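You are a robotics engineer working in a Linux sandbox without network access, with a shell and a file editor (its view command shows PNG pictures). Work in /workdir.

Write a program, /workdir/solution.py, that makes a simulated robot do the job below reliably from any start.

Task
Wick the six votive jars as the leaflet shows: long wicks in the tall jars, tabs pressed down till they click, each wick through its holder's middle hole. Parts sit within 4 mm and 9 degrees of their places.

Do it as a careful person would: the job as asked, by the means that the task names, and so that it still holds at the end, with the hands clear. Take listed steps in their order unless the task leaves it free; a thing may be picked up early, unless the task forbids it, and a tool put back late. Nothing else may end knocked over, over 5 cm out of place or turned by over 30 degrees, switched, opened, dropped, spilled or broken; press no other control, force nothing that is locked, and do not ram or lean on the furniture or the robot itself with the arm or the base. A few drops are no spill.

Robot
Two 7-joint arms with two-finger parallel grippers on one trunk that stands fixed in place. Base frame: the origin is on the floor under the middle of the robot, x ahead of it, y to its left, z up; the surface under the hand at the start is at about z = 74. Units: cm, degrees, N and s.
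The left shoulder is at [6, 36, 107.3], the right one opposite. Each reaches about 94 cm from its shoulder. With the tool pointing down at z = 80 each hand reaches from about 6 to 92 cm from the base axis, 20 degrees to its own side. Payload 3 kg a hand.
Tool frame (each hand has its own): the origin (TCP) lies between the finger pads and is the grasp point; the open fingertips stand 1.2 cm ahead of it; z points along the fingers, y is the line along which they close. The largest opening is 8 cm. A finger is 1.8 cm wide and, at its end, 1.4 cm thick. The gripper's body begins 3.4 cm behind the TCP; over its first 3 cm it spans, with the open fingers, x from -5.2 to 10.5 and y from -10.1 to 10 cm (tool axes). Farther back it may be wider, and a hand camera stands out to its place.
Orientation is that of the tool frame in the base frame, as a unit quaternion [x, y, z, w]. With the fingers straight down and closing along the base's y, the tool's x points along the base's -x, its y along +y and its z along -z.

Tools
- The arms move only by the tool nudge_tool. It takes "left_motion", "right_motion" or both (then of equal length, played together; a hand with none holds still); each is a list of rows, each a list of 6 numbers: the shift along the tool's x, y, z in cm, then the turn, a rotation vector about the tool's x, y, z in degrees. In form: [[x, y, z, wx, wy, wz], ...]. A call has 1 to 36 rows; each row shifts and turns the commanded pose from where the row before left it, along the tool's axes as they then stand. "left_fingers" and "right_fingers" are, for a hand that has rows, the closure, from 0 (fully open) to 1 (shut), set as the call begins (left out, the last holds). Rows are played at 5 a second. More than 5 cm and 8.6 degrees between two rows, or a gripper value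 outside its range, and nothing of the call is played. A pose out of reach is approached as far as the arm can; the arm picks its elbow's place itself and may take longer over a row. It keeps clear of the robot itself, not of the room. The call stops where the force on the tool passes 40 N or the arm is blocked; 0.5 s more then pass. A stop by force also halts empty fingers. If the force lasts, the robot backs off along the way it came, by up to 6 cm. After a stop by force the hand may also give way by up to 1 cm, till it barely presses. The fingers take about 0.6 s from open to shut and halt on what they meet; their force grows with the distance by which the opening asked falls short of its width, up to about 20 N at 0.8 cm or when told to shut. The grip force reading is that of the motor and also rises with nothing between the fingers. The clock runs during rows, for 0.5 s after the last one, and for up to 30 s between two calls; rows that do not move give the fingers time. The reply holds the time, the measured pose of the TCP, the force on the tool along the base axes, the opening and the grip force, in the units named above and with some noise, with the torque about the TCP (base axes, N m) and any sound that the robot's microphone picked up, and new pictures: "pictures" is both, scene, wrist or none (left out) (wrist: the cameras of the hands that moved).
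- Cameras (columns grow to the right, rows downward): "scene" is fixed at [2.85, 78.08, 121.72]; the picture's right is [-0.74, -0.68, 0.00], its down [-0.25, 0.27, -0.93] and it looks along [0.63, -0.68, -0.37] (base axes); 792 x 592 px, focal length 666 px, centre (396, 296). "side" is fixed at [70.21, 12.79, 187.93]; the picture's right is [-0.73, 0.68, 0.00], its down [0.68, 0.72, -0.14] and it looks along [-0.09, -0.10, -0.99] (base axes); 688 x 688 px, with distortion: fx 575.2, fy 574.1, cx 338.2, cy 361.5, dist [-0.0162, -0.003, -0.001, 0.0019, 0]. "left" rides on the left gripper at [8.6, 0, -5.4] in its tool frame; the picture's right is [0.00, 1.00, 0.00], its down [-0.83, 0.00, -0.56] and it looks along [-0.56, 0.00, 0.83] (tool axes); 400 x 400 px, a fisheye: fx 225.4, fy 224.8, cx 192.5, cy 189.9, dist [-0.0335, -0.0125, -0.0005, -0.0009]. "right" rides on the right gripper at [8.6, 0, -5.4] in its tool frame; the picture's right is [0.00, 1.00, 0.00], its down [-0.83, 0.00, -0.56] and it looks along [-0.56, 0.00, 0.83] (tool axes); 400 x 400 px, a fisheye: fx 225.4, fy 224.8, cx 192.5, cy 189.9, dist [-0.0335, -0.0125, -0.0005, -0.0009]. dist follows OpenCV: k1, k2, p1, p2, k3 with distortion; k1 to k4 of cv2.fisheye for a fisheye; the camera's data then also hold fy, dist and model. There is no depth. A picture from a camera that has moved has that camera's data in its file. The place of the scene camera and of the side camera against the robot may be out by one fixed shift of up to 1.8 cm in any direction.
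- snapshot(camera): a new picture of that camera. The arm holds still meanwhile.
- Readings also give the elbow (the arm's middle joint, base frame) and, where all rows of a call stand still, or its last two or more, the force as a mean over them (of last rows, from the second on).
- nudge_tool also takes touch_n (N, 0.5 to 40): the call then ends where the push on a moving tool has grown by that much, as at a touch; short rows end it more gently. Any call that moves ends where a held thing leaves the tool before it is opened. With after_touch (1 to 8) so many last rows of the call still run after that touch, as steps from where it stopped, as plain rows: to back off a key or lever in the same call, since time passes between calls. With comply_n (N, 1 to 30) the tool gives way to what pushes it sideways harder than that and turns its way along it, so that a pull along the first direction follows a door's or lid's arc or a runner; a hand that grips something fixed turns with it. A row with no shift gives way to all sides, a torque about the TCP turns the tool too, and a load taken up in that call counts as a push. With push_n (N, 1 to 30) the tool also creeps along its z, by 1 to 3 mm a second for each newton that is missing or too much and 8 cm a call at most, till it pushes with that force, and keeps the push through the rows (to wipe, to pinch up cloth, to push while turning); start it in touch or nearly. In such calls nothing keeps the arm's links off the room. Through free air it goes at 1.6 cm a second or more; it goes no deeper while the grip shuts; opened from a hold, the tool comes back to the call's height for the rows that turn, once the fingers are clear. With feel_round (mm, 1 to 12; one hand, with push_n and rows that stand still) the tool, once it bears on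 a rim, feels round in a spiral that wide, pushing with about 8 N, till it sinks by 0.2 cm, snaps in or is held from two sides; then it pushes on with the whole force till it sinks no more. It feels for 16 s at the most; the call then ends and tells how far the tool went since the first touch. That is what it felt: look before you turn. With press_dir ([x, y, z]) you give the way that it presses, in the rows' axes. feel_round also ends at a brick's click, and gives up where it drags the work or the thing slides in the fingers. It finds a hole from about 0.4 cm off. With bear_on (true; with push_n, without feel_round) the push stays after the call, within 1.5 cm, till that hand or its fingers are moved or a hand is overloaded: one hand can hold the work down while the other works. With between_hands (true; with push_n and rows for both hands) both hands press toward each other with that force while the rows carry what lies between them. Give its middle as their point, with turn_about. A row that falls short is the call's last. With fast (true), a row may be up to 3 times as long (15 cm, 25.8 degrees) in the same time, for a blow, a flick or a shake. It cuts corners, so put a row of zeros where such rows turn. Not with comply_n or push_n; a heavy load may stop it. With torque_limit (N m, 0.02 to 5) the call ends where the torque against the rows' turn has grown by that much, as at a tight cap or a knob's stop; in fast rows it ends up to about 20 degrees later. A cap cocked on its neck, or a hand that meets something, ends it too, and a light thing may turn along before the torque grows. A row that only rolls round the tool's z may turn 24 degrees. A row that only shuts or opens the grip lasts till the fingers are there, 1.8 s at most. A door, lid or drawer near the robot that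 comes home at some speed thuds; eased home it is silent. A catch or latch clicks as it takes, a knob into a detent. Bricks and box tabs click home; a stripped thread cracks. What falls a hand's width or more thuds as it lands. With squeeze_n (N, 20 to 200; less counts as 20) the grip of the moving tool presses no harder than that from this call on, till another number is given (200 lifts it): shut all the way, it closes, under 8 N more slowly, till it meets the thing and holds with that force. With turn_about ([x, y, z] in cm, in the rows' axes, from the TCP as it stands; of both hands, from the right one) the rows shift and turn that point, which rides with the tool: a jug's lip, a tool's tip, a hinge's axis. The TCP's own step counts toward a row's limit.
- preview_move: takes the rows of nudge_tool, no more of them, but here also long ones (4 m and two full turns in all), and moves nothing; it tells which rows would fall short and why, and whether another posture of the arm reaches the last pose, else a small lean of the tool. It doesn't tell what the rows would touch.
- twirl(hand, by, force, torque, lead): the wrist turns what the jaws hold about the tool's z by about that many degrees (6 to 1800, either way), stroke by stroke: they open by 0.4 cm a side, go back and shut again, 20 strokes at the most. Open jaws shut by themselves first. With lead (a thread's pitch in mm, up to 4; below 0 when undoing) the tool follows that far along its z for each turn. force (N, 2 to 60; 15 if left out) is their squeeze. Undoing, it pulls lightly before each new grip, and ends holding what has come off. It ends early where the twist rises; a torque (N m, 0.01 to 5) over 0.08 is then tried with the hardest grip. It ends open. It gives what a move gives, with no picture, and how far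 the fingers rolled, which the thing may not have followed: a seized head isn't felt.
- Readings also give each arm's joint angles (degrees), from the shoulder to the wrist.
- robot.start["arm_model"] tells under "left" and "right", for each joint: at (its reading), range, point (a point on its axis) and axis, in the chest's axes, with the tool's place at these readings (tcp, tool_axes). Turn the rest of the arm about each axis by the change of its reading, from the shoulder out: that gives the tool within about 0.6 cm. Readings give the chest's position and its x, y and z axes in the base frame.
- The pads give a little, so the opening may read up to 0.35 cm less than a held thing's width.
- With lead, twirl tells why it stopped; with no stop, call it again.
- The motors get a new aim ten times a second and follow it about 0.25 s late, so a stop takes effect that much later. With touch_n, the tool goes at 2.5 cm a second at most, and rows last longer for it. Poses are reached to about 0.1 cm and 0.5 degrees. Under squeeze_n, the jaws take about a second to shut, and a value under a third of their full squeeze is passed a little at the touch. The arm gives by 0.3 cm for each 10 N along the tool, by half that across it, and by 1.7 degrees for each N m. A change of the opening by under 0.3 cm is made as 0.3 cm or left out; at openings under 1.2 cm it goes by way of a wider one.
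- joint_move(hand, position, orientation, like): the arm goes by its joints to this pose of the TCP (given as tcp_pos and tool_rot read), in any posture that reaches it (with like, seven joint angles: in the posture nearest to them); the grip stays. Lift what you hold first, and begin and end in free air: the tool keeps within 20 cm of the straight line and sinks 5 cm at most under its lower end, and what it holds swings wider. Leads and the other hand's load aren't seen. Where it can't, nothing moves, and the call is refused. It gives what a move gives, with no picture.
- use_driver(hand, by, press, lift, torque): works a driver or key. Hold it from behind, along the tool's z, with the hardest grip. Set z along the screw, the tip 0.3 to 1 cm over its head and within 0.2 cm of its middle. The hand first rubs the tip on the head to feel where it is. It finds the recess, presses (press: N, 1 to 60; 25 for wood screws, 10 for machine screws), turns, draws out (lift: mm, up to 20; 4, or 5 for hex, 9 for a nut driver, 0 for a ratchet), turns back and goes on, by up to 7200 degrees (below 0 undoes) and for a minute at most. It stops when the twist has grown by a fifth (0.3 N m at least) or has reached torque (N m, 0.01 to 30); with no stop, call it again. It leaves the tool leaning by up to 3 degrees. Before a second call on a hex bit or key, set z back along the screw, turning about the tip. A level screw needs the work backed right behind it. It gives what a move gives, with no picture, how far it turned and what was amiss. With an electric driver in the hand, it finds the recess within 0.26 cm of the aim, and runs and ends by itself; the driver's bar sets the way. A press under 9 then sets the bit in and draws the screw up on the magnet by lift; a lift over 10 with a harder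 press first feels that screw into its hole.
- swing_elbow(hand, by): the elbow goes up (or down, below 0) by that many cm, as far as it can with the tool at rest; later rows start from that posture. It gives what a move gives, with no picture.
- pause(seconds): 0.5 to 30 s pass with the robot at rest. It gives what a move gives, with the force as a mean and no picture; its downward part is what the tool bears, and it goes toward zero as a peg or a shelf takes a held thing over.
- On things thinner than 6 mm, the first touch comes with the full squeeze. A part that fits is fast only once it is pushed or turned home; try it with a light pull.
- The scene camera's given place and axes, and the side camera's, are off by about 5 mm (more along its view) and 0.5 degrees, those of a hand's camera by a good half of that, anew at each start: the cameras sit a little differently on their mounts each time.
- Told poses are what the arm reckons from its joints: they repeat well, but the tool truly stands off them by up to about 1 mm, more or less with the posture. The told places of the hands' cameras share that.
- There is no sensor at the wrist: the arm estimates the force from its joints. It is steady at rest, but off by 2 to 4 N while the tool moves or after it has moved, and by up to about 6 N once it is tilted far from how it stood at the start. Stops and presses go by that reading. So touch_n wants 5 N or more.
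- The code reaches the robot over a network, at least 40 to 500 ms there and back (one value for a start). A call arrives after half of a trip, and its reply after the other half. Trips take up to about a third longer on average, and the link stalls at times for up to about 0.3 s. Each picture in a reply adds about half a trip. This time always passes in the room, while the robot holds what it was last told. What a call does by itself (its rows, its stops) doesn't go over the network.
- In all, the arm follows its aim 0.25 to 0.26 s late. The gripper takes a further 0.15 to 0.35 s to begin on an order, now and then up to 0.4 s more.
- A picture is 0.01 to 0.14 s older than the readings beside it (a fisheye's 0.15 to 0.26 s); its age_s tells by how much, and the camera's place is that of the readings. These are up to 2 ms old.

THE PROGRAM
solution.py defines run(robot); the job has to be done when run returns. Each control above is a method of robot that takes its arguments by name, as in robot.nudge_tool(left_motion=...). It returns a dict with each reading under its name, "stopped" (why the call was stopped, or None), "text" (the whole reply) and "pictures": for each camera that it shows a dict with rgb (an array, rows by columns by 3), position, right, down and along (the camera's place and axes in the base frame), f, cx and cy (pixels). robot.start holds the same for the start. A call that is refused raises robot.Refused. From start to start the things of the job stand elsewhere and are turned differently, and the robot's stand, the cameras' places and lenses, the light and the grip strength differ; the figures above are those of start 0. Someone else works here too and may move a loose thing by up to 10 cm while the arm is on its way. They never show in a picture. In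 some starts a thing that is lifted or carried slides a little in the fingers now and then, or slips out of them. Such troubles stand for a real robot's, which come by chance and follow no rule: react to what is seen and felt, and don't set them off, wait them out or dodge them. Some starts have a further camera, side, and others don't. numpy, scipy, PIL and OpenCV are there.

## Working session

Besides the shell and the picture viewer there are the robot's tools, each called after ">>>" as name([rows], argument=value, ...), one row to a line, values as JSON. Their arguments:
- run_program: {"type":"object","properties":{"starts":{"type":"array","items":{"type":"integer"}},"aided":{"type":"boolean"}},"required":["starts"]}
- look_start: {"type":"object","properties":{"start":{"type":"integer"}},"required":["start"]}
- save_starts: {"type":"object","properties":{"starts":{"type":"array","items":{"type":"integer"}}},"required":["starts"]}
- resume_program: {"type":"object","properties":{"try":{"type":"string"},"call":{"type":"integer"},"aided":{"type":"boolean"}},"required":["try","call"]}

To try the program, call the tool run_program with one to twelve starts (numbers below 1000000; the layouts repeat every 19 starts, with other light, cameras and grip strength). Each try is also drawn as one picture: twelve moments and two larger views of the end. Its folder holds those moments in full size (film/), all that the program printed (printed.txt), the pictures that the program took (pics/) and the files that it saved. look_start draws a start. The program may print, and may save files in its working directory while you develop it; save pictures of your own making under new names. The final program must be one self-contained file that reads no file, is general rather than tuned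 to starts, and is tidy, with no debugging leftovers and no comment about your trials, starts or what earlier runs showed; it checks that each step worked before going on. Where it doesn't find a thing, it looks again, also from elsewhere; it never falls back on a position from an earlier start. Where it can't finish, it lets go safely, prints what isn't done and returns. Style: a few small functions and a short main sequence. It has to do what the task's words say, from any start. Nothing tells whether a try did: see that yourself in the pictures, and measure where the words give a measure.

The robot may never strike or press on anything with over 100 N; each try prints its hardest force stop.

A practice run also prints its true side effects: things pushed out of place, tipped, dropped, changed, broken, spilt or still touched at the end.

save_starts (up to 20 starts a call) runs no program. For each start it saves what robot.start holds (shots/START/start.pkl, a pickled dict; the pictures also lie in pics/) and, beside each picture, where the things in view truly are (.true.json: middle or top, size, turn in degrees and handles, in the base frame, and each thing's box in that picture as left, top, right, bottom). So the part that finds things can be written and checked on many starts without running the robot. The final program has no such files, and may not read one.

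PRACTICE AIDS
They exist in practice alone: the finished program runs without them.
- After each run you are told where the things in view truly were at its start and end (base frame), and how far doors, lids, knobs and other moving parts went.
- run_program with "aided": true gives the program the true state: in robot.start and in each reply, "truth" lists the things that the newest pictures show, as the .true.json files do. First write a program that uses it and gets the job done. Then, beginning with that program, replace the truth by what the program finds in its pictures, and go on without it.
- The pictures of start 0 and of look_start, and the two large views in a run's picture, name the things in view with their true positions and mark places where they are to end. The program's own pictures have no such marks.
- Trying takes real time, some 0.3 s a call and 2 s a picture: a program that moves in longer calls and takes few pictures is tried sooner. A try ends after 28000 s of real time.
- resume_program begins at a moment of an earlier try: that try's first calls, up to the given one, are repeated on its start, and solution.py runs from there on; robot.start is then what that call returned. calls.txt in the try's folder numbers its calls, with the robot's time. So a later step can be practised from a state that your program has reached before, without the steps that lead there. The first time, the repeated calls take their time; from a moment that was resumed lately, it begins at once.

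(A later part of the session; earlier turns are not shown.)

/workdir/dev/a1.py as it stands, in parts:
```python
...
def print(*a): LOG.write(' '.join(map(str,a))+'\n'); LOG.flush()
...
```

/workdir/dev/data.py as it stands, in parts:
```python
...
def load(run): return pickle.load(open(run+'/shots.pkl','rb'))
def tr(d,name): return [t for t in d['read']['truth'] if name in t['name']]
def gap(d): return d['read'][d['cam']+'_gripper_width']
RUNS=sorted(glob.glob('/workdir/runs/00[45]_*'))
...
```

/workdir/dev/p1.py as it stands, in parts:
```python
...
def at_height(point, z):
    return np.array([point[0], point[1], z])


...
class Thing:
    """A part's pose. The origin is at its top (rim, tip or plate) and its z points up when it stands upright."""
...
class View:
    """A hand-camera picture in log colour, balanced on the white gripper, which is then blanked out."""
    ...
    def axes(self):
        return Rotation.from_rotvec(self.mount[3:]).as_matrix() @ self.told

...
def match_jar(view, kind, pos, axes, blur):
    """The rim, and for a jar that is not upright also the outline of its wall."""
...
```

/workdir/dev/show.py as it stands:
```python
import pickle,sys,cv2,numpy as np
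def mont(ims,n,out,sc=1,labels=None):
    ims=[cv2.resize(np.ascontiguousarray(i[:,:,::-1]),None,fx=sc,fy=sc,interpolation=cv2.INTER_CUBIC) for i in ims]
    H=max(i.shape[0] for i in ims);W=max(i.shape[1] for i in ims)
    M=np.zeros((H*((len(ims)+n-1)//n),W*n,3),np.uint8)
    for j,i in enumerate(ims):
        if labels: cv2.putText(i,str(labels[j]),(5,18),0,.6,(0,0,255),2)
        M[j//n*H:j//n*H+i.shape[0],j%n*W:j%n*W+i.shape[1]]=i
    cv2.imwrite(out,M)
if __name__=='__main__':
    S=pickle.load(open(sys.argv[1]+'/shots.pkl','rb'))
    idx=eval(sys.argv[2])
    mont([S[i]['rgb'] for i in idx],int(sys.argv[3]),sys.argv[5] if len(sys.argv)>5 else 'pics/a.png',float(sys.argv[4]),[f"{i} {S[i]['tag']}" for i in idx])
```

```bash
cd /workdir/dev; cat p3.py; cat data.py; cat /tmp/t7.py
```

```text
# ---------------------------------------------------------------- looking round

SURVEY = [[(70, 18), (72, 52), (55, 60), (70, -20), (55, -20)], [(62, -35), (48, -5), (48, 35), (66, 70), (45, 75)]]


def find_jars(views, scene):
    """The upright jars on the table, at most three of a kind."""
    places = FIELD[scene.top]
    places = places[scene.distance(places + (TABLE + 1) * UP, scene.fixed["table"]) > 2]
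    jars = []
    for kind in ("tall jar", "short jar"):
        pos = places + (TABLE + LENGTH[kind]) * UP
        found = scores(views, kind, pos, np.broadcast_to(np.eye(3), (len(pos), 3, 3)), 2)
        jars += [fit(views, Thing(kind, pos[index], np.eye(3)), (0.3, 0.3, 0))
                 for index in peaks(pos, found, 5, 0.05)[:5]]
    kept = []
    for jar in sorted(jars, key=lambda jar: -jar.score):
        if sum(other.kind == jar.kind for other in kept) < 3 and all(apart(jar.pos, other.pos) > 5 for other in kept):
            kept.append(jar)
    return [jar for jar in kept if jar.score > CLEARLY["jar"]]


def map_table(scene, views):
    """Finds the board, the strip, the rack, the leaflet and the jars; tells whether all are there."""
    seen = materials(views, BOARD_TOP)
    board = find_slab(views, "board", seen["wood"], ~seen["wood"])
    strip = board and find_slab(views, "strip", seen["wood"] & ~covered(board, 1), seen["table"])
    rack = find_slab(views, "rack", 0.5 * seen["grey"] + seen["dark"], seen["table"])
    if not (board and strip and rack):
        return False
    scene.fixed.update(board=board, strip=strip, rack=rack, leaflet=find_leaflet(views))
    scene.top = materials(views, TABLE)["top"]
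    scene.loose = find_jars(views, scene)
    return len(scene.loose) == 6


def survey(arms, scene):
    views = []
    for places in SURVEY:
        for x, y in places:
            arm = arms[0] if y > 0 else arms[1]
            arm.travel([x, y, 104, 0, -20], 8)
            views.append(arm.look())
        if map_table(scene, views):
            break
    if "board" not in scene.fixed:
        raise Unfinished("the board, the wick strip and the holder rack weren't all found")
    strip, rack = scene.fixed["strip"], scene.fixed["rack"]
    scene.loose += [holder_in_slot(rack, slot) for slot in RACK_SLOTS]
    scene.loose += [Thing("long wick", at_height(hole, STRIP_FLOOR + LENGTH["long wick"]), np.eye(3))
                    for hole in strip.point(STRIP_HOLES)]


def calibrate_camera(arm, rack):
    """Looks at the holders from all round, near and far; gives the views."""
    slot = min(rack.point(RACK_SLOTS[1:5]), key=lambda slot: apart(slot, arm.shoulder))
    views = []
    for turns in ((-90, 0, 90), (45, -45)):
        views += arm.look_at(slot, turns, 0, 16) + arm.look_at(slot, turns[-1:], -25, 26)
        if calibrate(views, rack):
            return views
    raise Unfinished(f"the {arm.name} hand's camera doesn't see the holders clearly")


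def take_stock(arms, scene):
    """Sets the hand cameras right, and with them measures the rack, the wicks and the board closely."""
    left, right = arms
    views = calibrate_camera(right, scene.fixed["rack"])
    scene.fixed["rack"] = rack = fit(views, scene.fixed["rack"], (0.3, 0.3, 0), (0, 0, 1))
    views = right.look_at(scene.fixed["strip"].pos + 4 * UP, (-40, 40), 0, 24)
    scene.fixed["strip"] = strip = fit(views, scene.fixed["strip"], (0.3, 0.3, 0), (0, 0, 1))
    scene.loose = ([part for part in scene.loose if family(part.kind) == "jar"] + find_wicks(views, strip)
                   + [holder_in_slot(rack, slot) for slot in RACK_SLOTS])
    calibrate_camera(left, rack)
    views = left.look_at(scene.fixed["board"].pos, (-45, 45), -25, 25)
    scene.fixed["board"] = board = fit(views, scene.fixed["board"], (0.3, 0.3, 0), (0, 0, 1))
    scene.stations = stations_of(board)


def search(arms, scene, part):
    raise Unfinished("search")


# ---------------------------------------------------------------- handling

def pick(grip):
    """Takes a part after a last look at it."""
    arm, scene = grip.arm, grip.arm.scene
    arm.travel(raised(grip.pose, 5), grip.gap)
    part = confirm([arm.look()], grip.part)
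    if not part:
        scene.lose(grip.part)
        raise Setback(f"a {grip.part.kind} isn't where it was")
    scene.swap(grip.part, part)
    if apart(part.pos, grip.part.pos) > 0.7:
        raise Setback(f"a {part.kind} has moved")
    yaw = arm.aim[3] + wrap(part.yaw - grip.part.yaw)
    pose = pose_for(grip.load, part, yaw)
    arm.settle(raised(pose, 2.5))
    arm.lower(pose[2], 7)
    if arm.pos[2] < pose[2] + 0.4:
        arm.set_gap(0)
        if 0.6 * grip.width - 0.03 < arm.gap < grip.width + 0.35:
            scene.loose.remove(part)
            off_middle = arm.into_tool(part).point(grip.spot)[1]
            arm.load, arm.spot, arm.width = arm.into_tool(part).shifted(-off_middle * EY), grip.spot, arm.gap
            return
        arm.set_gap(grip.gap)
    scene.lose(part)
    raise Setback(f"the fingers didn't get hold of a {part.kind}")


def check_load(arm, view):
    """Measures the held part in the fingers, where it may have slid."""
    held = arm.held()
    same = fit([view], held, (0.08, 0.05, 0), frame=tool_axes(arm.aim[3], 0), blurs=(1, 1, 1, 1))
    slid = fit([view], held, (0.3, 0.05, 0.3), (0, 5, 0), frame=arm.axes, pivot=arm.spot)
    best = slid if slid.score > same.score + 0.06 else same
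    if best.score > CLEARLY[family(held.kind)]:
        arm.load = arm.into_tool(best)


def release(arm, part):
    """Lets go, rises clear and tells where the part is seen then."""
    arm.load = None
    arm.set_gap(arm.width + HANDLING[family(part.kind)].release)
    arm.scene.loose.append(part)
    arm.travel(raised(arm.aim, 5))
    arm.scene.loose.remove(part)
    return confirm([arm.look()], part)


def set_down(arm, goal, yaw):
    """Puts the held part on a free spot of the table."""
    arm.travel(raised(pose_for(arm.load, goal, yaw), 2))
    check_load(arm, arm.look())
    pose = pose_for(arm.load, goal, arm.aim[3])
    arm.settle(raised(pose, 1))
    arm.lower(pose[2] - 0.5, 5, 0.3)
    seen = release(arm, goal)
    (arm.scene.loose if seen else arm.scene.missing).append(seen or goal)


def seat_jar(arm, station, yaw):
    board = arm.scene.fixed["board"]
    goal = station.goal("jar", board)
    arm.travel(raised(pose_for(arm.load, goal, yaw), 3))
    check_load(arm, arm.look())
    pose = pose_for(arm.load, goal, arm.aim[3])
    arm.settle(raised(pose, 1.9))
    arm.lower(pose[2] - 0.6, 6)
    if arm.pos[2] > pose[2] + 0.5:
        arm.push_down(8, feel_round=6)
    jar = release(arm, goal)
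    if not jar or apart(jar.pos, goal.pos) > 0.4:
        arm.scene.missing.append(goal)
        raise Setback("a jar isn't seated in its pocket")
    station.parts["jar"] = jar


def press_wick(arm, station, yaw):
    board = arm.scene.fixed["board"]
    arm.travel(raised(pose_for(arm.load, station.goal("wick", board), yaw), LENGTH[station.kinds["jar"]] + 1))
    view = arm.look()
    check_load(arm, view)
    station.parts["jar"] = confirm([view], station.parts["jar"], 0.1) or station.parts["jar"]
    goal = station.goal("wick", board)
    pose, arm.heard = pose_for(arm.load, goal, arm.aim[3]), ""
    for offset in (0, 0.4, -0.4, 0.8, -0.8):
        arm.settle(moved(pose, offset * level(pose[3]) + 1.2 * UP))
        arm.lower(pose[2] - 1, 10, 0.3)
        if "snap" not in arm.heard:
            arm.push_down(22)
        if "snap" in arm.heard:
            station.parts["wick"] = release(arm, goal) or goal
            return
        arm.move(raised(arm.aim, 1))
    raise Setback("a wick's tab didn't click")


def thread_holder(arm, station, yaw):
    board = arm.scene.fixed["board"]
    for offset in (0, 0.25, -0.25, 0.5, -0.5):
        pose = pose_for(arm.load, station.goal("holder", board), yaw)
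        arm.travel(moved(pose, 5 * UP + 2.5 * level(yaw + 90)))
        view = arm.look()
        check_load(arm, view)
        station.parts["wick"] = confirm([view], station.parts["wick"], 0.1) or station.parts["wick"]
        goal = station.goal("holder", board)
        pose = moved(pose_for(arm.load, goal, arm.aim[3]), offset * level(yaw))
        arm.settle(raised(pose, 3.3))
        arm.lower(pose[2] - 0.5, 5, 0.4)
        if arm.pos[2] < pose[2] + 0.6:
            holder = release(arm, goal)
            if holder and in_place(holder, station, board):
                station.parts["holder"] = holder
                return
            arm.scene.missing.append(goal)
            break
    raise Setback("a holder didn't go over its wick")


def in_place(holder, station, board):
    return apart(holder.pos, station.parts["jar"].pos) < 0.4 and abs(wrap(holder.yaw - board.yaw - 90, 180)) < 7


FITTING = {"jar": seat_jar, "wick": press_wick, "holder": thread_holder}


# ---------------------------------------------------------------- the job

def halfway_goals(scene, part):
    """Poses on free spots from which a part may be easier to handle, the most useful kind first."""
    spots = scene.free_spots()
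    yaws = (0,) if is_round(part) else (0, 45, 90, 135)
    yield [resting(part.kind, spot, turned(yaw), TABLE) for spot in spots for yaw in yaws]


def next_move(arms, scene, goal):
    """(grip, tool pose, pose of the part) for taking the nearest part to its goal or, failing that, halfway."""
    parts = sorted((part for part in scene.loose if part.kind == goal.kind),
                   key=lambda part: apart(part.pos, goal.pos) + 100 * (part.lean < 15))
    choices = []
    for part in parts:
        choices.append([grip for arm in arms for grip in grips(arm, part)])
        direct = first_in_reach(transfers([grip for grip in choices[-1] if grip.firm], goal))
        if direct:
            return *direct, goal
    for part, ways in zip(parts, choices):
        for rests in halfway_goals(scene, part):
            for rest in rests:
                move = first_in_reach(transfers(ways, rest))
                if move and (part.lean > 15 or leads_on(arms, part, rest, goal)):
                    return *move, rest
    raise Unfinished(f"no {goal.kind} can be taken")


def leads_on(arms, part, rest, goal):
    scene = arms[0].scene
    scene.swap(part, rest)
    options = transfers([grip for arm in arms for grip in grips(arm, rest) if grip.firm], goal)
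    scene.swap(rest, part)
    return bool(options)


def supply(arms, scene, station, step):
    """Fits one part, whatever setbacks there are on the way."""
    for _ in range(12):
        try:
            while scene.missing:
                search(arms, scene, scene.missing.pop())
            goal = station.goal(step, scene.fixed["board"])
            grip, pose, rest = next_move(arms, scene, goal)
            pick(grip)
            yaw = pose[3]
            if rest is goal:
                return FITTING[step](grip.arm, station, yaw)
            set_down(grip.arm, rest, yaw)
        except Setback as setback:
            note(setback)
    raise Unfinished(f"a {station.kinds[step]} couldn't be fitted")


def note(setback):
    print("Setback:", setback)


def run(robot):
    scene = Scene()
    arms = left, right = Arm(robot, "left", scene), Arm(robot, "right", scene)
    left.other, right.other = right, left
    survey(arms, scene)
    take_stock(arms, scene)
    for before, step in ((None, "jar"), ("jar", "wick"), ("wick", "holder")):
        for station in scene.stations:
            try:
                if before is None or before in station.parts:
                    supply(arms, scene, station, step)
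            except Unfinished as trouble:
                print("Not done:", trouble)
    for arm in arms:
        arm.park()
import pickle,glob,sys,numpy as np,cv2
sys.path.insert(0,'/workdir/dev')
from show import mont
def load(run): return pickle.load(open(run+'/shots.pkl','rb'))
def tr(d,name): return [t for t in d['read']['truth'] if name in t['name']]
def gap(d): return d['read'][d['cam']+'_gripper_width']
RUNS=sorted(glob.glob('/workdir/runs/00[45]_*'))
def draw(view,pts,im=None,col=(255,0,0),sc=1):
    if im is None: im=cv2.resize(view.picture['rgb'],None,fx=sc,fy=sc,interpolation=cv2.INTER_CUBIC)
    for p in view.pixels(np.asarray(pts).reshape(-1,3)):
        if np.all(np.abs(p)<2000): cv2.circle(im,tuple(int(round(x)) for x in (p+.5)*sc-.5),1 if sc>2 else 0,col,-1)
    return im
import sys; sys.path.insert(0,'/workdir/dev')
from data import *; from prog import *; import time
np.set_printoptions(precision=2,suppress=True,linewidth=200)
for run in RUNS:
    S=load(run); t0=time.time()
    V=[View(d,np.zeros(6),gap(d)) for d in S if d['tag']=='survey']
    sc=Scene(); ok=map_table(sc,V); T=tr(S[1],'jar')
    print(run[-8:],ok,round(time.time()-t0,1),[(j.kind[0],round(float(j.score),2),round(float(min(apart(j.pos,t['centre']) for t in T if t['name'][0]==j.kind[0])),1)) for j in sc.loose])
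import pickle
print({(tuple(np.round(p['left_tcp_pos'])),tuple(np.round(p['right_tcp_pos']))) for p in (pickle.load(open(f'/workdir/shots/{s}/start.pkl','rb')) for s in range(19))}.__repr__().replace('np.float64',''))
```

View /workdir/start0/pics/000_scene.png

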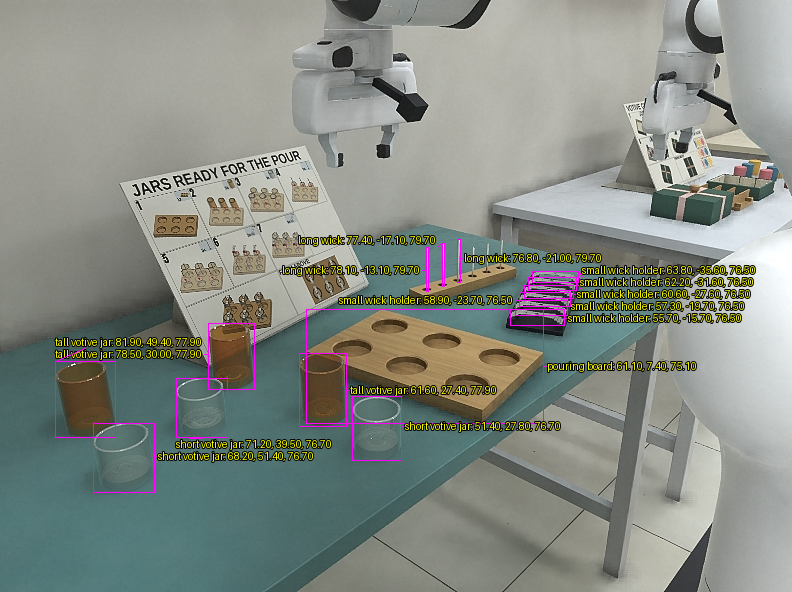

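```bash
cd /workdir/dev; cat a1.py; cat ev.py; cat show.py; ls /workdir /workdir/runs /workdir/shots/0
```

```text
import numpy as np, pickle, cv2, time
from scipy.spatial.transform import Rotation as Rot
UP = np.array([0., 0., 1.])
STILL = [0.] * 6
def ori(yaw=0, tilt=0):
    return Rot.from_euler('ZY', [yaw, -tilt], degrees=True).as_matrix() @ np.diag([-1., 1., -1.])
def wrap(a): return (a + 180) % 360 - 180
SH = []
LOG = open('log.txt','w')
def print(*a): LOG.write(' '.join(map(str,a))+'\n'); LOG.flush()
class Arm:
    def __init__(s, robot, name):
        s.robot, s.name = robot, name
        s.side = 1 if name == 'left' else -1
        s.shoulder = np.array([6, 36 * s.side, 107.3])
        s.read(robot.start); s.sync()
        s.aim = np.r_[s.pos, np.degrees(np.arctan2(-s.rot[1,0], -s.rot[0,0])), 0]
    def read(s, r):
        s.reply = r
        s.pos = np.array(r[s.name + '_tcp_pos'], float)
        s.rot = Rot.from_quat(r[s.name + '_tool_rot']).as_matrix()
        s.width = r[s.name + '_gripper_width']; s.force = np.array(r[s.name + '_wrist_force'])
    def sync(s):
        s.cpos, s.crot = s.pos, s.rot
        if hasattr(s, 'aim'):
            yaw = np.degrees(np.arctan2(-s.rot[0,1], s.rot[1,1])); 
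            mid = s.az(s.pos) - 45 * s.side
            s.aim = np.r_[s.pos, mid + wrap(yaw - mid), np.degrees(np.arctan2(-s.rot[2,0], -s.rot[2,2]))]
    def play(s, rows, gap=None, tag=None, **k):
        if gap is not None: k[s.name + '_fingers'] = float(np.clip(1 - gap / 8, 0, 1))
        for i in range(0, len(rows), 36):
            last = i + 36 >= len(rows)
            r = s.robot.nudge_tool(**{s.name + '_motion': rows[i:i + 36]}, pictures='wrist' if tag and last else 'none', **k)
            s.read(r)
            if r['stopped']: break
        if r['stopped'] or 'push_n' in k: s.sync()
        if tag and s.name in r['pictures']:
            d = dict(r['pictures'][s.name]); d['tag'] = tag; d['cam'] = s.name; d['read'] = {a: b for a, b in r.items() if a not in ('pictures', 'text')}; SH.append(d)
        ex = [l for l in r['text'].split('\n') if not l.startswith(('left', 'right', 'chest', 'clock', 'stopped in row'))]
        if ex or (r['stopped'] and 'as much as was asked' not in r['stopped']): print('   !!', r['clock'], ex, r['stopped'])
        return r
    def move(s, *way, step=4.0, tag=None, **k):
        rows = []
        for goal in way:
            goal = np.array(goal, float); start = np.r_[s.cpos, s.aim[3:]]
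            d = goal - start; res = Rot.from_matrix(s.crot @ ori(*start[3:]).T).as_rotvec()
            n = int(np.ceil(max(np.linalg.norm(d[:3]) / step, (np.hypot(d[3], d[4]) + np.degrees(np.linalg.norm(res))) / 7.5, 1)))
            for i in range(1, n + 1):
                q = start + d * i / n; R = Rot.from_rotvec(res * (1 - i / n)).as_matrix() @ ori(*q[3:])
                rows.append([*map(float, s.crot.T @ (q[:3] - s.cpos)), *map(float, Rot.from_matrix(s.crot.T @ R).as_rotvec(degrees=True))])
                s.cpos, s.crot = q[:3], R
            s.aim = goal
        r = s.play(rows + [STILL] * (2 if tag else 0), tag=tag, **k)
        e = s.pos - s.cpos; a = Rot.from_matrix(s.rot @ s.crot.T).as_rotvec(degrees=True)
        if np.linalg.norm(e) > 0.15 or np.linalg.norm(a) > 0.7:
            print('   off', s.name, r['clock'], np.round(s.aim, 1), np.round(e, 2), np.round(a, 1), r['text'][-700:] if np.linalg.norm(e) > 1 and not r['stopped'] else '') if np.linalg.norm(e) > .4 else 0; s.sync()
        return r
    def grip(s, gap, n=3, **k): return s.play([STILL] * n, gap=gap, **k)
    def stretch(s, p, yaw, tilt):
        z = ori(yaw, tilt)[:, 2]; w = np.array(p) - 20.7 * z - s.shoulder; a = w @ z
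        return np.hypot(a, np.linalg.norm(w - a * z) - 8.8)
    def az(s, p): return np.degrees(np.arctan2(p[1] - s.shoulder[1], p[0] - s.shoulder[0]))
    def unwind(s, p, yaw):
        mid = s.az(p) - 45 * s.side
        return mid + wrap(yaw - mid)
def hand_points(gap):
    def box(x, y, z): return np.stack(np.meshgrid(np.arange(x[0], x[1] + .01, (x[1]-x[0])/np.ceil(x[1]-x[0])), np.arange(y[0], y[1] + .01, (y[1]-y[0])/np.ceil(y[1]-y[0])), [z]), -1).reshape(-1, 3)
    P = [box((-2.3, 2.3), (-10.2, 10.2), -3.4), box((-3.3, 3.3), (-10.4, 10.4), -7), box((-5.3, -3), (-4.5, 4.5), -5), box((7, 10.7), (-1.5, 1.5), -5)]
    for sg in (1, -1):
        P += [box((-.9, .9), (gap / 2, gap / 2 + 1.4), 1.2) * [1, sg, 1], box((-1.1, 1.1), (gap / 2 + 1, gap / 2 + 2.7), -1.8) * [1, sg, 1]]
    return np.vstack(P)
def clearance(p, yaw, tilt, gap, obs):
    obs = np.array([o for o in obs if np.hypot(o[0] - p[0], o[1] - p[1]) > 2]).reshape(-1, 4)
    if not len(obs): return 9
    X = p + hand_points(gap) @ ori(yaw, tilt).T
    d = np.hypot(X[:, None, 0] - obs[:, 0], X[:, None, 1] - obs[:, 1]) - obs[:, 2]; h = X[:, None, 2] - obs[:, 3]
    return np.maximum(d, h).min()
def best(arm, p, yaws, tilt, gap, obs):
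    out = []
    for yaw in yaws:
        yaw = arm.unwind(p, yaw); rel = yaw - arm.az(p)
        if abs(rel + 45 * arm.side) > 155: continue
        st = arm.stretch(p, yaw, tilt)
        if st > 71: continue
        c = clearance(np.array(p), yaw, tilt, gap, obs)
        out.append((abs(rel) / 90 + 2 * max(0, st - 68.5) + 10 * max(0, 1.5 - c) ** 2, yaw))
    return min(out) if out else (1e3, 0)
ANY = range(-180, 180, 15)
def plan(arms, a, ya, ga, b, yb, gb, obs, tilts):
    out = []
    for arm in arms:
        for t in tilts:
            c1, y1 = best(arm, a, ya, t, ga, obs); c2, y2 = best(arm, b, yb, t, gb, obs)
            out.append((c1 + c2 + abs(t) / 8, arm.name, y1, y2, t))
    return min(out)
def run(robot):
    SH.append({'tag':'start','cam':'left', **robot.start['pictures']['left'], 'read':{a: b for a, b in robot.start.items() if a not in ('pictures', 'text')}})
    L, R = Arm(robot, 'left'), Arm(robot, 'right'); arms = {'left': L, 'right': R}
    cur = [L]
    def T(name): return [t for t in cur[0].reply['truth'] if name in t['name']]
    def C(t): return np.array(t['centre'])
    def use(a):
        if a is not cur[0]:
            o = cur[0]; o.move([*o.aim[:2], 100, *o.aim[3:]], [38, 62 * o.side, 106, 0, 0]); a.read(o.reply); cur[0] = a
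    def st(t): return f"{t['centre']} y{t['yaw']} t{t['tilt']}"
    def rel(a, t): return f"{np.round(C(t) - a.pos, 2)} y{wrap(t['yaw'] - a.aim[3]):.0f} t{t['tilt']} w{a.width}"
    def viewpose(target, yaw, tilt, dist):
        Rm = ori(yaw, tilt); cam = np.array(target) - dist * (Rm @ [-.56, 0, .83])
        return [*(cam - Rm @ [8.6, 0, -5.4]), yaw, tilt]
    try:
        for p in ([70, 18, 104, 0, -20], [72, 52, 104, 0, -20], [55, 60, 104, 0, -20]): L.move(p, tag='survey')
        b = T('board')[0]; c = C(b); yb = wrap(2 * b['yaw']) / 2
        hs = T('holder'); hc = np.mean([C(h) for h in hs], 0) + .4 * UP
        az = L.az(c)
        for yaw, tilt, d in ((-75, -20, 24), (0, -10, 26), (60, -20, 24)): L.move(viewpose(c + UP, az + yaw, tilt, d), tag='calboard')
        L.move([38, 62, 106, 0, 0]); cur[0] = R
        for p in ([70, -20, 104, 0, -20], [55, -20, 104, 0, -20]): R.move(p, tag='survey')
        az = R.az(hc)
        for yaw, tilt, d in ((-70, -15, 21), (0, 0, 22), (80, -15, 21)): R.move(viewpose(hc, az + yaw, tilt, d), tag='calrack')
        use(L); h0 = max((C(h) for h in hs), key=lambda p: p[1]) + .4 * UP; az = L.az(h0)
        for yaw, tilt, d in ((-70, 0, 21), (0, 0, 22), (70, 0, 21)): L.move(viewpose(h0, az + yaw, tilt, d), tag='calrack')
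        L.move([*L.aim[:2], 96, *L.aim[3:]])
        b = T('board')[0]; c = C(b); yb = wrap(2 * b['yaw']) / 2
        u = np.array([np.cos(np.radians(yb)), np.sin(np.radians(yb)), 0]); v = np.cross(UP, u)
        if v @ [1, -.5, 0] < 0: v = -v
        rows = {k: sorted([c + sg * 5 * v + i * 10 * u for i in (-1, 0, 1)], key=lambda p: p[1] + .3 * p[0]) for k, sg in (('tall', 1), ('short', -1))}
        hy = np.degrees(np.arctan2(v[1], v[0]))
        W = sorted([C(t) for t in T('long')], key=lambda p: -p[1]); e = (W[2] - W[0]) / np.linalg.norm(W[2] - W[0])
        wicks = [np.r_[(W[1] + e * 4 * (i - 1))[:2], 84.5 if i < 3 else 82.1] for i in range(6)]
        stood = [[*w[:2], .2, w[2]] for w in wicks]
        def obs(): return [[*t['centre'][:2], 2.9, t['foot_top_z'][1]] for t in T('jar')] + [o for o in stood if o]
        for kind, H in (('tall', 7.8), ('short', 5.4)):
            todo = [0, 1, 2]
            for P in rows[kind]:
                i = min(todo, key=lambda i: np.linalg.norm(C(T(kind)[i]) - c)); todo.remove(i)
                for attempt in range(3):
                    t = T(kind)[i]
                    if t['tilt'] > 10: print('   lying', st(t)); break
                    a = C(t) + (H / 2 - .8) * UP; q = np.r_[P[:2], 75 + H - .8]
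                    cost, _, y1, y2, tl = plan([L], a, ANY, 8, q, ANY, 7, obs(), (0, -10, -20, -30, -40))
                    if cost > 500: print('   UNREACHABLE', st(t)); break
                    L.move([*a[:2], 88, y1, tl] if attempt else [*a[:2], max(L.aim[2], 88), y1, tl], [*a[:2], a[2] + 6, y1, tl], gap=8, tag='prejar ' + kind)
                    t2 = T(kind)[i]
                    if np.linalg.norm(C(t2) - C(t)) > .15: print('   MOVED', kind, st(t), '->', st(t2), L.reply['clock']); continue
                    L.move([*a, y1, tl], step=2); L.grip(0)
                    print(L.reply['clock'], kind, i, 'plan', round(cost, 1), round(y1), round(y2), tl, 'grip', rel(L, T(kind)[i]))
                    L.move([*a[:2], 84 + H, y1, tl], [*q[:2], 84 + H, y2, tl], [*q[:2], q[2] + 2.2, y2, tl], tag='heldjar ' + kind)
                    print('      over', rel(L, T(kind)[i]))
                    if L.width < 5 or np.linalg.norm(C(T(kind)[i]) - L.pos) > 6: print('   LOST', st(T(kind)[i])); L.move([*q[:2], 92, y2, tl], tag='lost'); continue
                    off = C(T(kind)[i]) - L.pos; q[:2] -= off[:2]
                    L.move([*q[:2], q[2] + 1.8, y2, tl]); L.move([*(q - .5 * UP), y2, tl], step=.5, touch_n=6)
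                    dz = L.pos[2] - q[2]
                    L.grip(7); L.move([*q[:2], 88, y2, tl], tag='setjar ' + kind)
                    print('      set dz', round(dz, 2), st(T(kind)[i]), np.round(P, 2)); break
        def near(name, P): return min(T(name), key=lambda t: np.linalg.norm(C(t)[:2] - P[:2]))
        for k, kind, H in ((0, 'tall', 7.8), (3, 'short', 5.4)):
            for i, P in enumerate(rows[kind][::-1]):
                j = near('jar', P)
                if np.linalg.norm(C(j)[:2] - P[:2]) > 1: continue
                a = wicks[k + i] - .2 * UP; q = np.r_[C(j)[:2], a[2] + .7]
                cost, n, y1, y2, tl = plan([L, R], a, ANY, 2.4, q, ANY, 2.4, obs(), (0, 10, 20, 30))
                print('wick', k + i, 'plan', round(cost, 1), n, round(y1), round(y2), tl)
                if cost > 100: continue
                A = arms[n]; use(A)
                A.move([*A.aim[:2], max(A.aim[2], 90), *A.aim[3:]], [*a[:2], 90, y1, tl], [*a[:2], a[2] + 4, y1, tl], gap=2.4, tag='prewick')
                idx = T('long').index(near('long', a))
                if k == 0 and np.linalg.norm(C(T('long')[idx])[:2] - a[:2]) > .3: print('   MOVED wick', [st(t) for t in T('long')]); continue
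                A.move([*a, y1, tl], step=2); A.grip(0); stood[k + i] = None
                if k == 0: print(A.reply['clock'], '  grip', rel(A, T('long')[idx]))
                A.move([*a[:2], a[2] + 11, y1, tl], [*q[:2], a[2] + 11, y2, tl], tag='heldwick ' + kind)
                if k == 0: print('      over', rel(A, T('long')[idx]))
                if A.width < .05: print('   LOST wick', A.width, [st(t) for t in T('long')]); A.move([*A.aim[:2], 96, *A.aim[3:]], tag='lost'); continue
                A.move([*q[:2], q[2] + .7, y2, tl], step=3)
                r = A.move([*q[:2], q[2] - .9, y2, tl], step=.2, touch_n=14)
                print('      press', round(A.pos[2] - q[2], 2), A.force, r.get('heard'), A.width, (r['stopped'] or '')[:20])
                A.grip(2); A.move([*q[:2], 90, y2, tl], tag='setwick ' + kind); stood.append([*q[:2], .2, q[2] + .2])
                if k == 0: print('      set', st(T('long')[idx]), 'jar', st(near('jar', P)))
        order = sorted(range(6), key=lambda i: -C(T('holder')[i])[1])
        for k, kind, H in ((0, 'tall', 7.8), (3, 'short', 5.4)):
            for i, P in enumerate(rows[kind][::-1]):
                j = near('jar', P); idx = order[2 * i + (k > 0)]; h = T('holder')[idx]
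                if np.linalg.norm(C(j)[:2] - P[:2]) > 1: continue
                tip = [o for o in stood if o and np.hypot(o[0] - P[0], o[1] - P[1]) < 1]
                if not tip: continue
                a = np.r_[C(h)[:2], 76.9 + .8]; q = np.r_[C(j)[:2], 75.1 + H + .8]
                if k == 0: q[:2] = C(near('long', P))[:2]
                cost, n, y1, y2, tl = plan([L, R], a, [h['yaw'], h['yaw'] + 180], 2.6, q, [hy, hy + 180], 2, obs(), (0,))
                print('holder', idx, 'plan', round(cost, 1), n, round(y1), round(y2), tl)
                if cost > 100: continue
                A = arms[n]; use(A)
                A.move([*A.aim[:2], max(A.aim[2], 88), *A.aim[3:]], [*a[:2], 88, y1, tl], [*a[:2], a[2] + 5, y1, tl], gap=2.6, tag='prehold')
                if np.linalg.norm(C(T('holder')[idx]) - C(h)) > .15: print('   MOVED holder', st(h), st(T('holder')[idx])); continue
                A.move([*a, y1, tl], step=2); A.grip(0, tag='griphold')
                print(A.reply['clock'], '  grip', rel(A, T('holder')[idx]))
                A.move([*a[:2], 88.5, y1, tl], [*q[:2], 88.5, y2, tl], [*q[:2], q[2] + 3.2, y2, tl], tag='heldhold')
                print('      over', rel(A, T('holder')[idx]))
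                if A.width < 1: print('   LOST', st(T('holder')[idx])); A.move([*A.aim[:2], 94, *A.aim[3:]], tag='lost'); continue
                A.move([*q[:2], q[2] - .4, y2, tl], step=.5, touch_n=5)
                dz = A.pos[2] - q[2]
                A.grip(A.width + .45, tag='openhold'); A.move([*q[:2], 88, y2, tl], step=2, tag='sethold')
                print('      set dz', round(dz, 2), A.width, st(T('holder')[idx]), round(hy), 'jar', st(near('jar', P)))
        cur[0].move([*cur[0].aim[:2], 100, *cur[0].aim[3:]], tag='end')
    finally:
        pickle.dump(SH, open('shots.pkl', 'wb'))
import sys,re,numpy as np
for d in sys.argv[1:]:
    print('==',d); prev=None
    for l in open(d+'/log.txt'):
        m=re.search(r'(grip|over) \[(.*?)\] y(\S+) t(\d+) w(\S+)',l)
        if m:
            v=np.array(m[2].split(),float)
            if m[1]=='grip': prev=(v,float(m[3]),l.strip())
            elif prev and (np.linalg.norm(v-prev[0])>.25 or int(m[4])>1 or abs((float(m[3])-prev[1]+180)%360-180)>2): print('  SLIDE',prev[2],'=>',l.strip())
        if re.search('MOVED|LOST|UNREACH|lying|left the tool|thud|off ',l) or ('!!' in l and 'snap' not in l): print(l.rstrip()[:260])
        m=re.search(r'(set dz|press) (\S+)',l)
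        if m and (abs(float(m[2]))>.3 or (m[1]=='press' and 'snap' not in l)): print(l.rstrip())
import pickle,sys,cv2,numpy as np
def mont(ims,n,out,sc=1,labels=None):
    ims=[cv2.resize(np.ascontiguousarray(i[:,:,::-1]),None,fx=sc,fy=sc,interpolation=cv2.INTER_CUBIC) for i in ims]
    H=max(i.shape[0] for i in ims);W=max(i.shape[1] for i in ims)
    M=np.zeros((H*((len(ims)+n-1)//n),W*n,3),np.uint8)
    for j,i in enumerate(ims):
        if labels: cv2.putText(i,str(labels[j]),(5,18),0,.6,(0,0,255),2)
        M[j//n*H:j//n*H+i.shape[0],j%n*W:j%n*W+i.shape[1]]=i
    cv2.imwrite(out,M)
if __name__=='__main__':
    S=pickle.load(open(sys.argv[1]+'/shots.pkl','rb'))
    idx=eval(sys.argv[2])
    mont([S[i]['rgb'] for i in idx],int(sys.argv[3]),sys.argv[5] if len(sys.argv)>5 else 'pics/a.png',float(sys.argv[4]),[f"{i} {S[i]['tag']}" for i in idx])
/workdir:
dev
mont.py
pics
runs
shots
solution.py
start0
tr.py

/workdir/runs:
002_start0
003_start0
004_start1
004_start3
004_start4
004_start5
005_start10
005_start11
005_start12
005_start2
005_start6
005_start7
005_start8
005_start9
006_start10
006_start5
007_start0

/workdir/shots/0:
pics
start.pkl
```

```bash
cd /workdir/dev; cat > /tmp/t8.py <<'E'
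import sys; sys.path.insert(0,'/workdir/dev')
from data import *; from prog import *; import time
np.set_printoptions(precision=2,suppress=True,linewidth=200)
for run in RUNS[:12:2]:
    S=load(run); t0=time.time()
    V=[View(d,np.zeros(6),gap(d)) for d in S if d['tag']=='survey']
    print(run)
    for t in tr(S[1],'jar'):
        k=t['name'].split()[0]+' jar'; th=Thing(k,at_height(t['centre'],TABLE+LENGTH[k]),np.eye(3))
        out=[]
        for v in V:
            f=fit([v],th,(.3,.3,0)); n=np.isfinite(match_jar(v,k,f.pos[None],f.axes[None],1)).mean()
            out.append(f"{f.score:.2f}/{np.linalg.norm(v.eye-th.pos):.0f}/{n:.1f}")
        print('  ',k[0],np.round(th.pos[:2]),' '.join(out),'all %.2f'%fit(V,th,(.3,.3,0)).score,'b2 %.2f'%fit(V,th,(.3,.3,0),blurs=(2,)*6).score)
E
python /tmp/t8.py; python - <<'E'
import sys; sys.path.insert(0,'/workdir/dev')
from data import *
S=load(RUNS[0]); S2=load(RUNS[6])
mont([d['rgb'] for d in S if d['tag']=='survey'][:3]+[d['rgb'] for d in S2 if d['tag']=='survey'][:3],3,'/workdir/pics/a.png',1.3)
E
```

```text
/workdir/runs/004_start1
   t [52. 55.] 0.11/49/0.5 0.49/33/1.0 0.62/31/1.0 0.00/82/0.0 0.00/81/0.0 all 0.30 b2 0.32
   t [57. 67.] 0.00/58/0.0 0.36/35/1.0 0.43/32/1.0 0.00/92/0.0 0.00/92/0.0 all 0.25 b2 0.24
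   t [36. 58.] 0.00/57/0.0 0.00/43/0.0 0.49/33/1.0 0.00/88/0.0 0.00/84/0.0 all 0.35 b2 0.33
   s [61. 49.] 0.54/45/1.0 0.46/33/1.0 0.54/36/1.0 0.00/76/0.0 0.00/77/0.0 all 0.25 b2 0.30
   s [34. 44.] 0.00/51/0.0 0.00/46/0.0 0.53/39/1.0 0.00/78/0.0 0.00/73/0.0 all 0.38 b2 0.32
   s [41. 75.] 0.00/70/0.0 0.38/47/0.5 0.52/37/1.0 0.00/103/0.0 0.00/101/0.0 all 0.36 b2 0.30
/workdir/runs/004_start4
   t [70. 39.] 0.45/37/1.0 0.58/33/1.0 0.00/42/0.0 0.00/67/0.0 0.00/70/0.0 all 0.31 b2 0.23
   t [55. 53.] 0.13/47/1.0 0.64/32/1.0 0.60/32/1.0 0.00/80/0.0 0.00/79/0.0 all 0.35 b2 0.33
   t [72. 52.] 0.11/46/1.0 0.67/31/1.0 0.33/39/1.0 0.00/79/0.0 0.00/82/0.0 all 0.28 b2 0.24
   s [82. 44.] 0.55/45/1.0 0.54/37/1.0 0.47/49/0.7 0.00/74/0.0 0.00/79/0.0 all 0.43 b2 0.36
   s [84. 31.] 0.58/40/0.6 0.46/43/0.6 0.00/56/0.0 0.43/64/0.7 0.36/70/0.6 all 0.42 b2 0.29
   s [57. 42.] 0.56/41/1.0 0.32/35/1.0 0.45/38/1.0 0.00/70/0.0 0.00/70/0.0 all 0.35 b2 0.28
/workdir/runs/005_start10
   t [73. 33.] 0.54/35/1.0 0.46/36/1.0 0.20/47/0.4 0.00/62/0.0 0.06/66/0.2 all 0.29 b2 0.26
   t [76. 58.] 0.11/52/1.0 0.60/32/1.0 0.21/41/1.0 0.00/85/0.0 0.00/88/0.0 all 0.22 b2 0.19
   t [78. 70.] 0.00/62/0.0 0.32/37/0.8 0.09/43/1.0 0.00/96/0.0 0.00/100/0.0 all 0.18 b2 0.11
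   s [53. 39.] 0.59/40/1.0 0.45/37/1.0 0.51/39/1.0 0.00/68/0.0 0.00/67/0.0 all 0.48 b2 0.35
   s [62. 55.] 0.44/49/1.0 0.53/33/1.0 0.58/36/1.0 0.00/82/0.0 0.00/83/0.0 all 0.48 b2 0.37
   s [52. 68.] 0.00/60/0.0 0.50/39/1.0 0.56/34/1.0 0.00/94/0.0 0.00/94/0.0 all 0.45 b2 0.35
/workdir/runs/005_start12
   t [75. 44.] 0.21/42/1.0 0.60/32/1.0 0.27/43/0.2 0.00/72/0.0 0.00/76/0.0 all 0.31 b2 0.23
   t [65. 54.] 0.15/47/1.0 0.69/30/1.0 0.53/35/1.0 0.00/80/0.0 0.00/82/0.0 all 0.39 b2 0.33
   t [59. 67.] 0.00/58/0.0 0.55/35/1.0 0.61/33/1.0 0.00/93/0.0 0.00/93/0.0 all 0.48 b2 0.39
   s [62. 76.] 0.00/66/0.0 0.52/40/1.0 0.61/39/1.0 0.00/101/0.0 0.00/102/0.0 all 0.48 b2 0.39
   s [75. 67.] 0.31/60/0.4 0.58/37/1.0 0.60/42/1.0 0.00/93/0.0 0.00/96/0.0 all 0.49 b2 0.39
   s [52. 78.] 0.00/69/0.0 0.48/44/1.0 0.56/37/1.0 0.00/104/0.0 0.00/103/0.0 all 0.42 b2 0.32
/workdir/runs/005_start6
   t [51. 37.] 0.50/37/1.0 0.51/37/1.0 0.46/38/1.0 0.00/65/0.0 0.00/64/0.0 all 0.21 b2 0.19
   t [62. 55.] 0.14/48/1.0 0.69/31/1.0 0.56/34/1.0 0.00/81/0.0 0.00/82/0.0 all 0.30 b2 0.30
   t [58. 67.] 0.00/58/0.0 0.60/35/1.0 0.62/33/1.0 0.00/93/0.0 0.00/93/0.0 all 0.33 b2 0.31
   s [40. 47.] 0.40/49/0.3 0.42/42/0.2 0.44/36/1.0 0.00/78/0.0 0.00/75/0.0 all 0.33 b2 0.24
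   s [34. 26.] 0.00/45/0.0 0.00/52/0.0 0.23/49/0.8 0.00/64/0.0 0.00/59/0.0 all 0.13 b2 0.08
   s [49. 58.] 0.33/53/0.3 0.58/37/1.0 0.50/33/1.0 0.00/85/0.0 0.00/84/0.0 all 0.40 b2 0.31
/workdir/runs/005_start8
   t [39. 18.] 0.00/39/0.0 0.00/52/0.0 0.00/52/0.0 0.00/55/0.0 0.13/50/0.5 all 0.07 b2 0.07
   t [57. 46.] 0.20/42/1.0 0.45/32/1.0 0.52/34/1.0 0.00/73/0.0 0.00/73/0.0 all 0.27 b2 0.23
   t [74. 62.] 0.06/54/0.6 0.56/33/1.0 0.20/39/1.0 0.00/88/0.0 0.00/91/0.0 all 0.26 b2 0.22
   s [51. 58.] 0.30/53/0.4 0.51/36/1.0 0.48/33/1.0 0.00/85/0.0 0.00/84/0.0 all 0.42 b2 0.32
   s [41. 42.] 0.55/47/0.6 0.38/42/0.4 0.41/38/1.0 0.00/74/0.0 0.00/71/0.0 all 0.39 b2 0.31
   s [40. 58.] 0.00/57/0.0 0.26/42/0.2 0.45/34/1.0 0.00/88/0.0 0.00/85/0.0 all 0.32 b2 0.22
```

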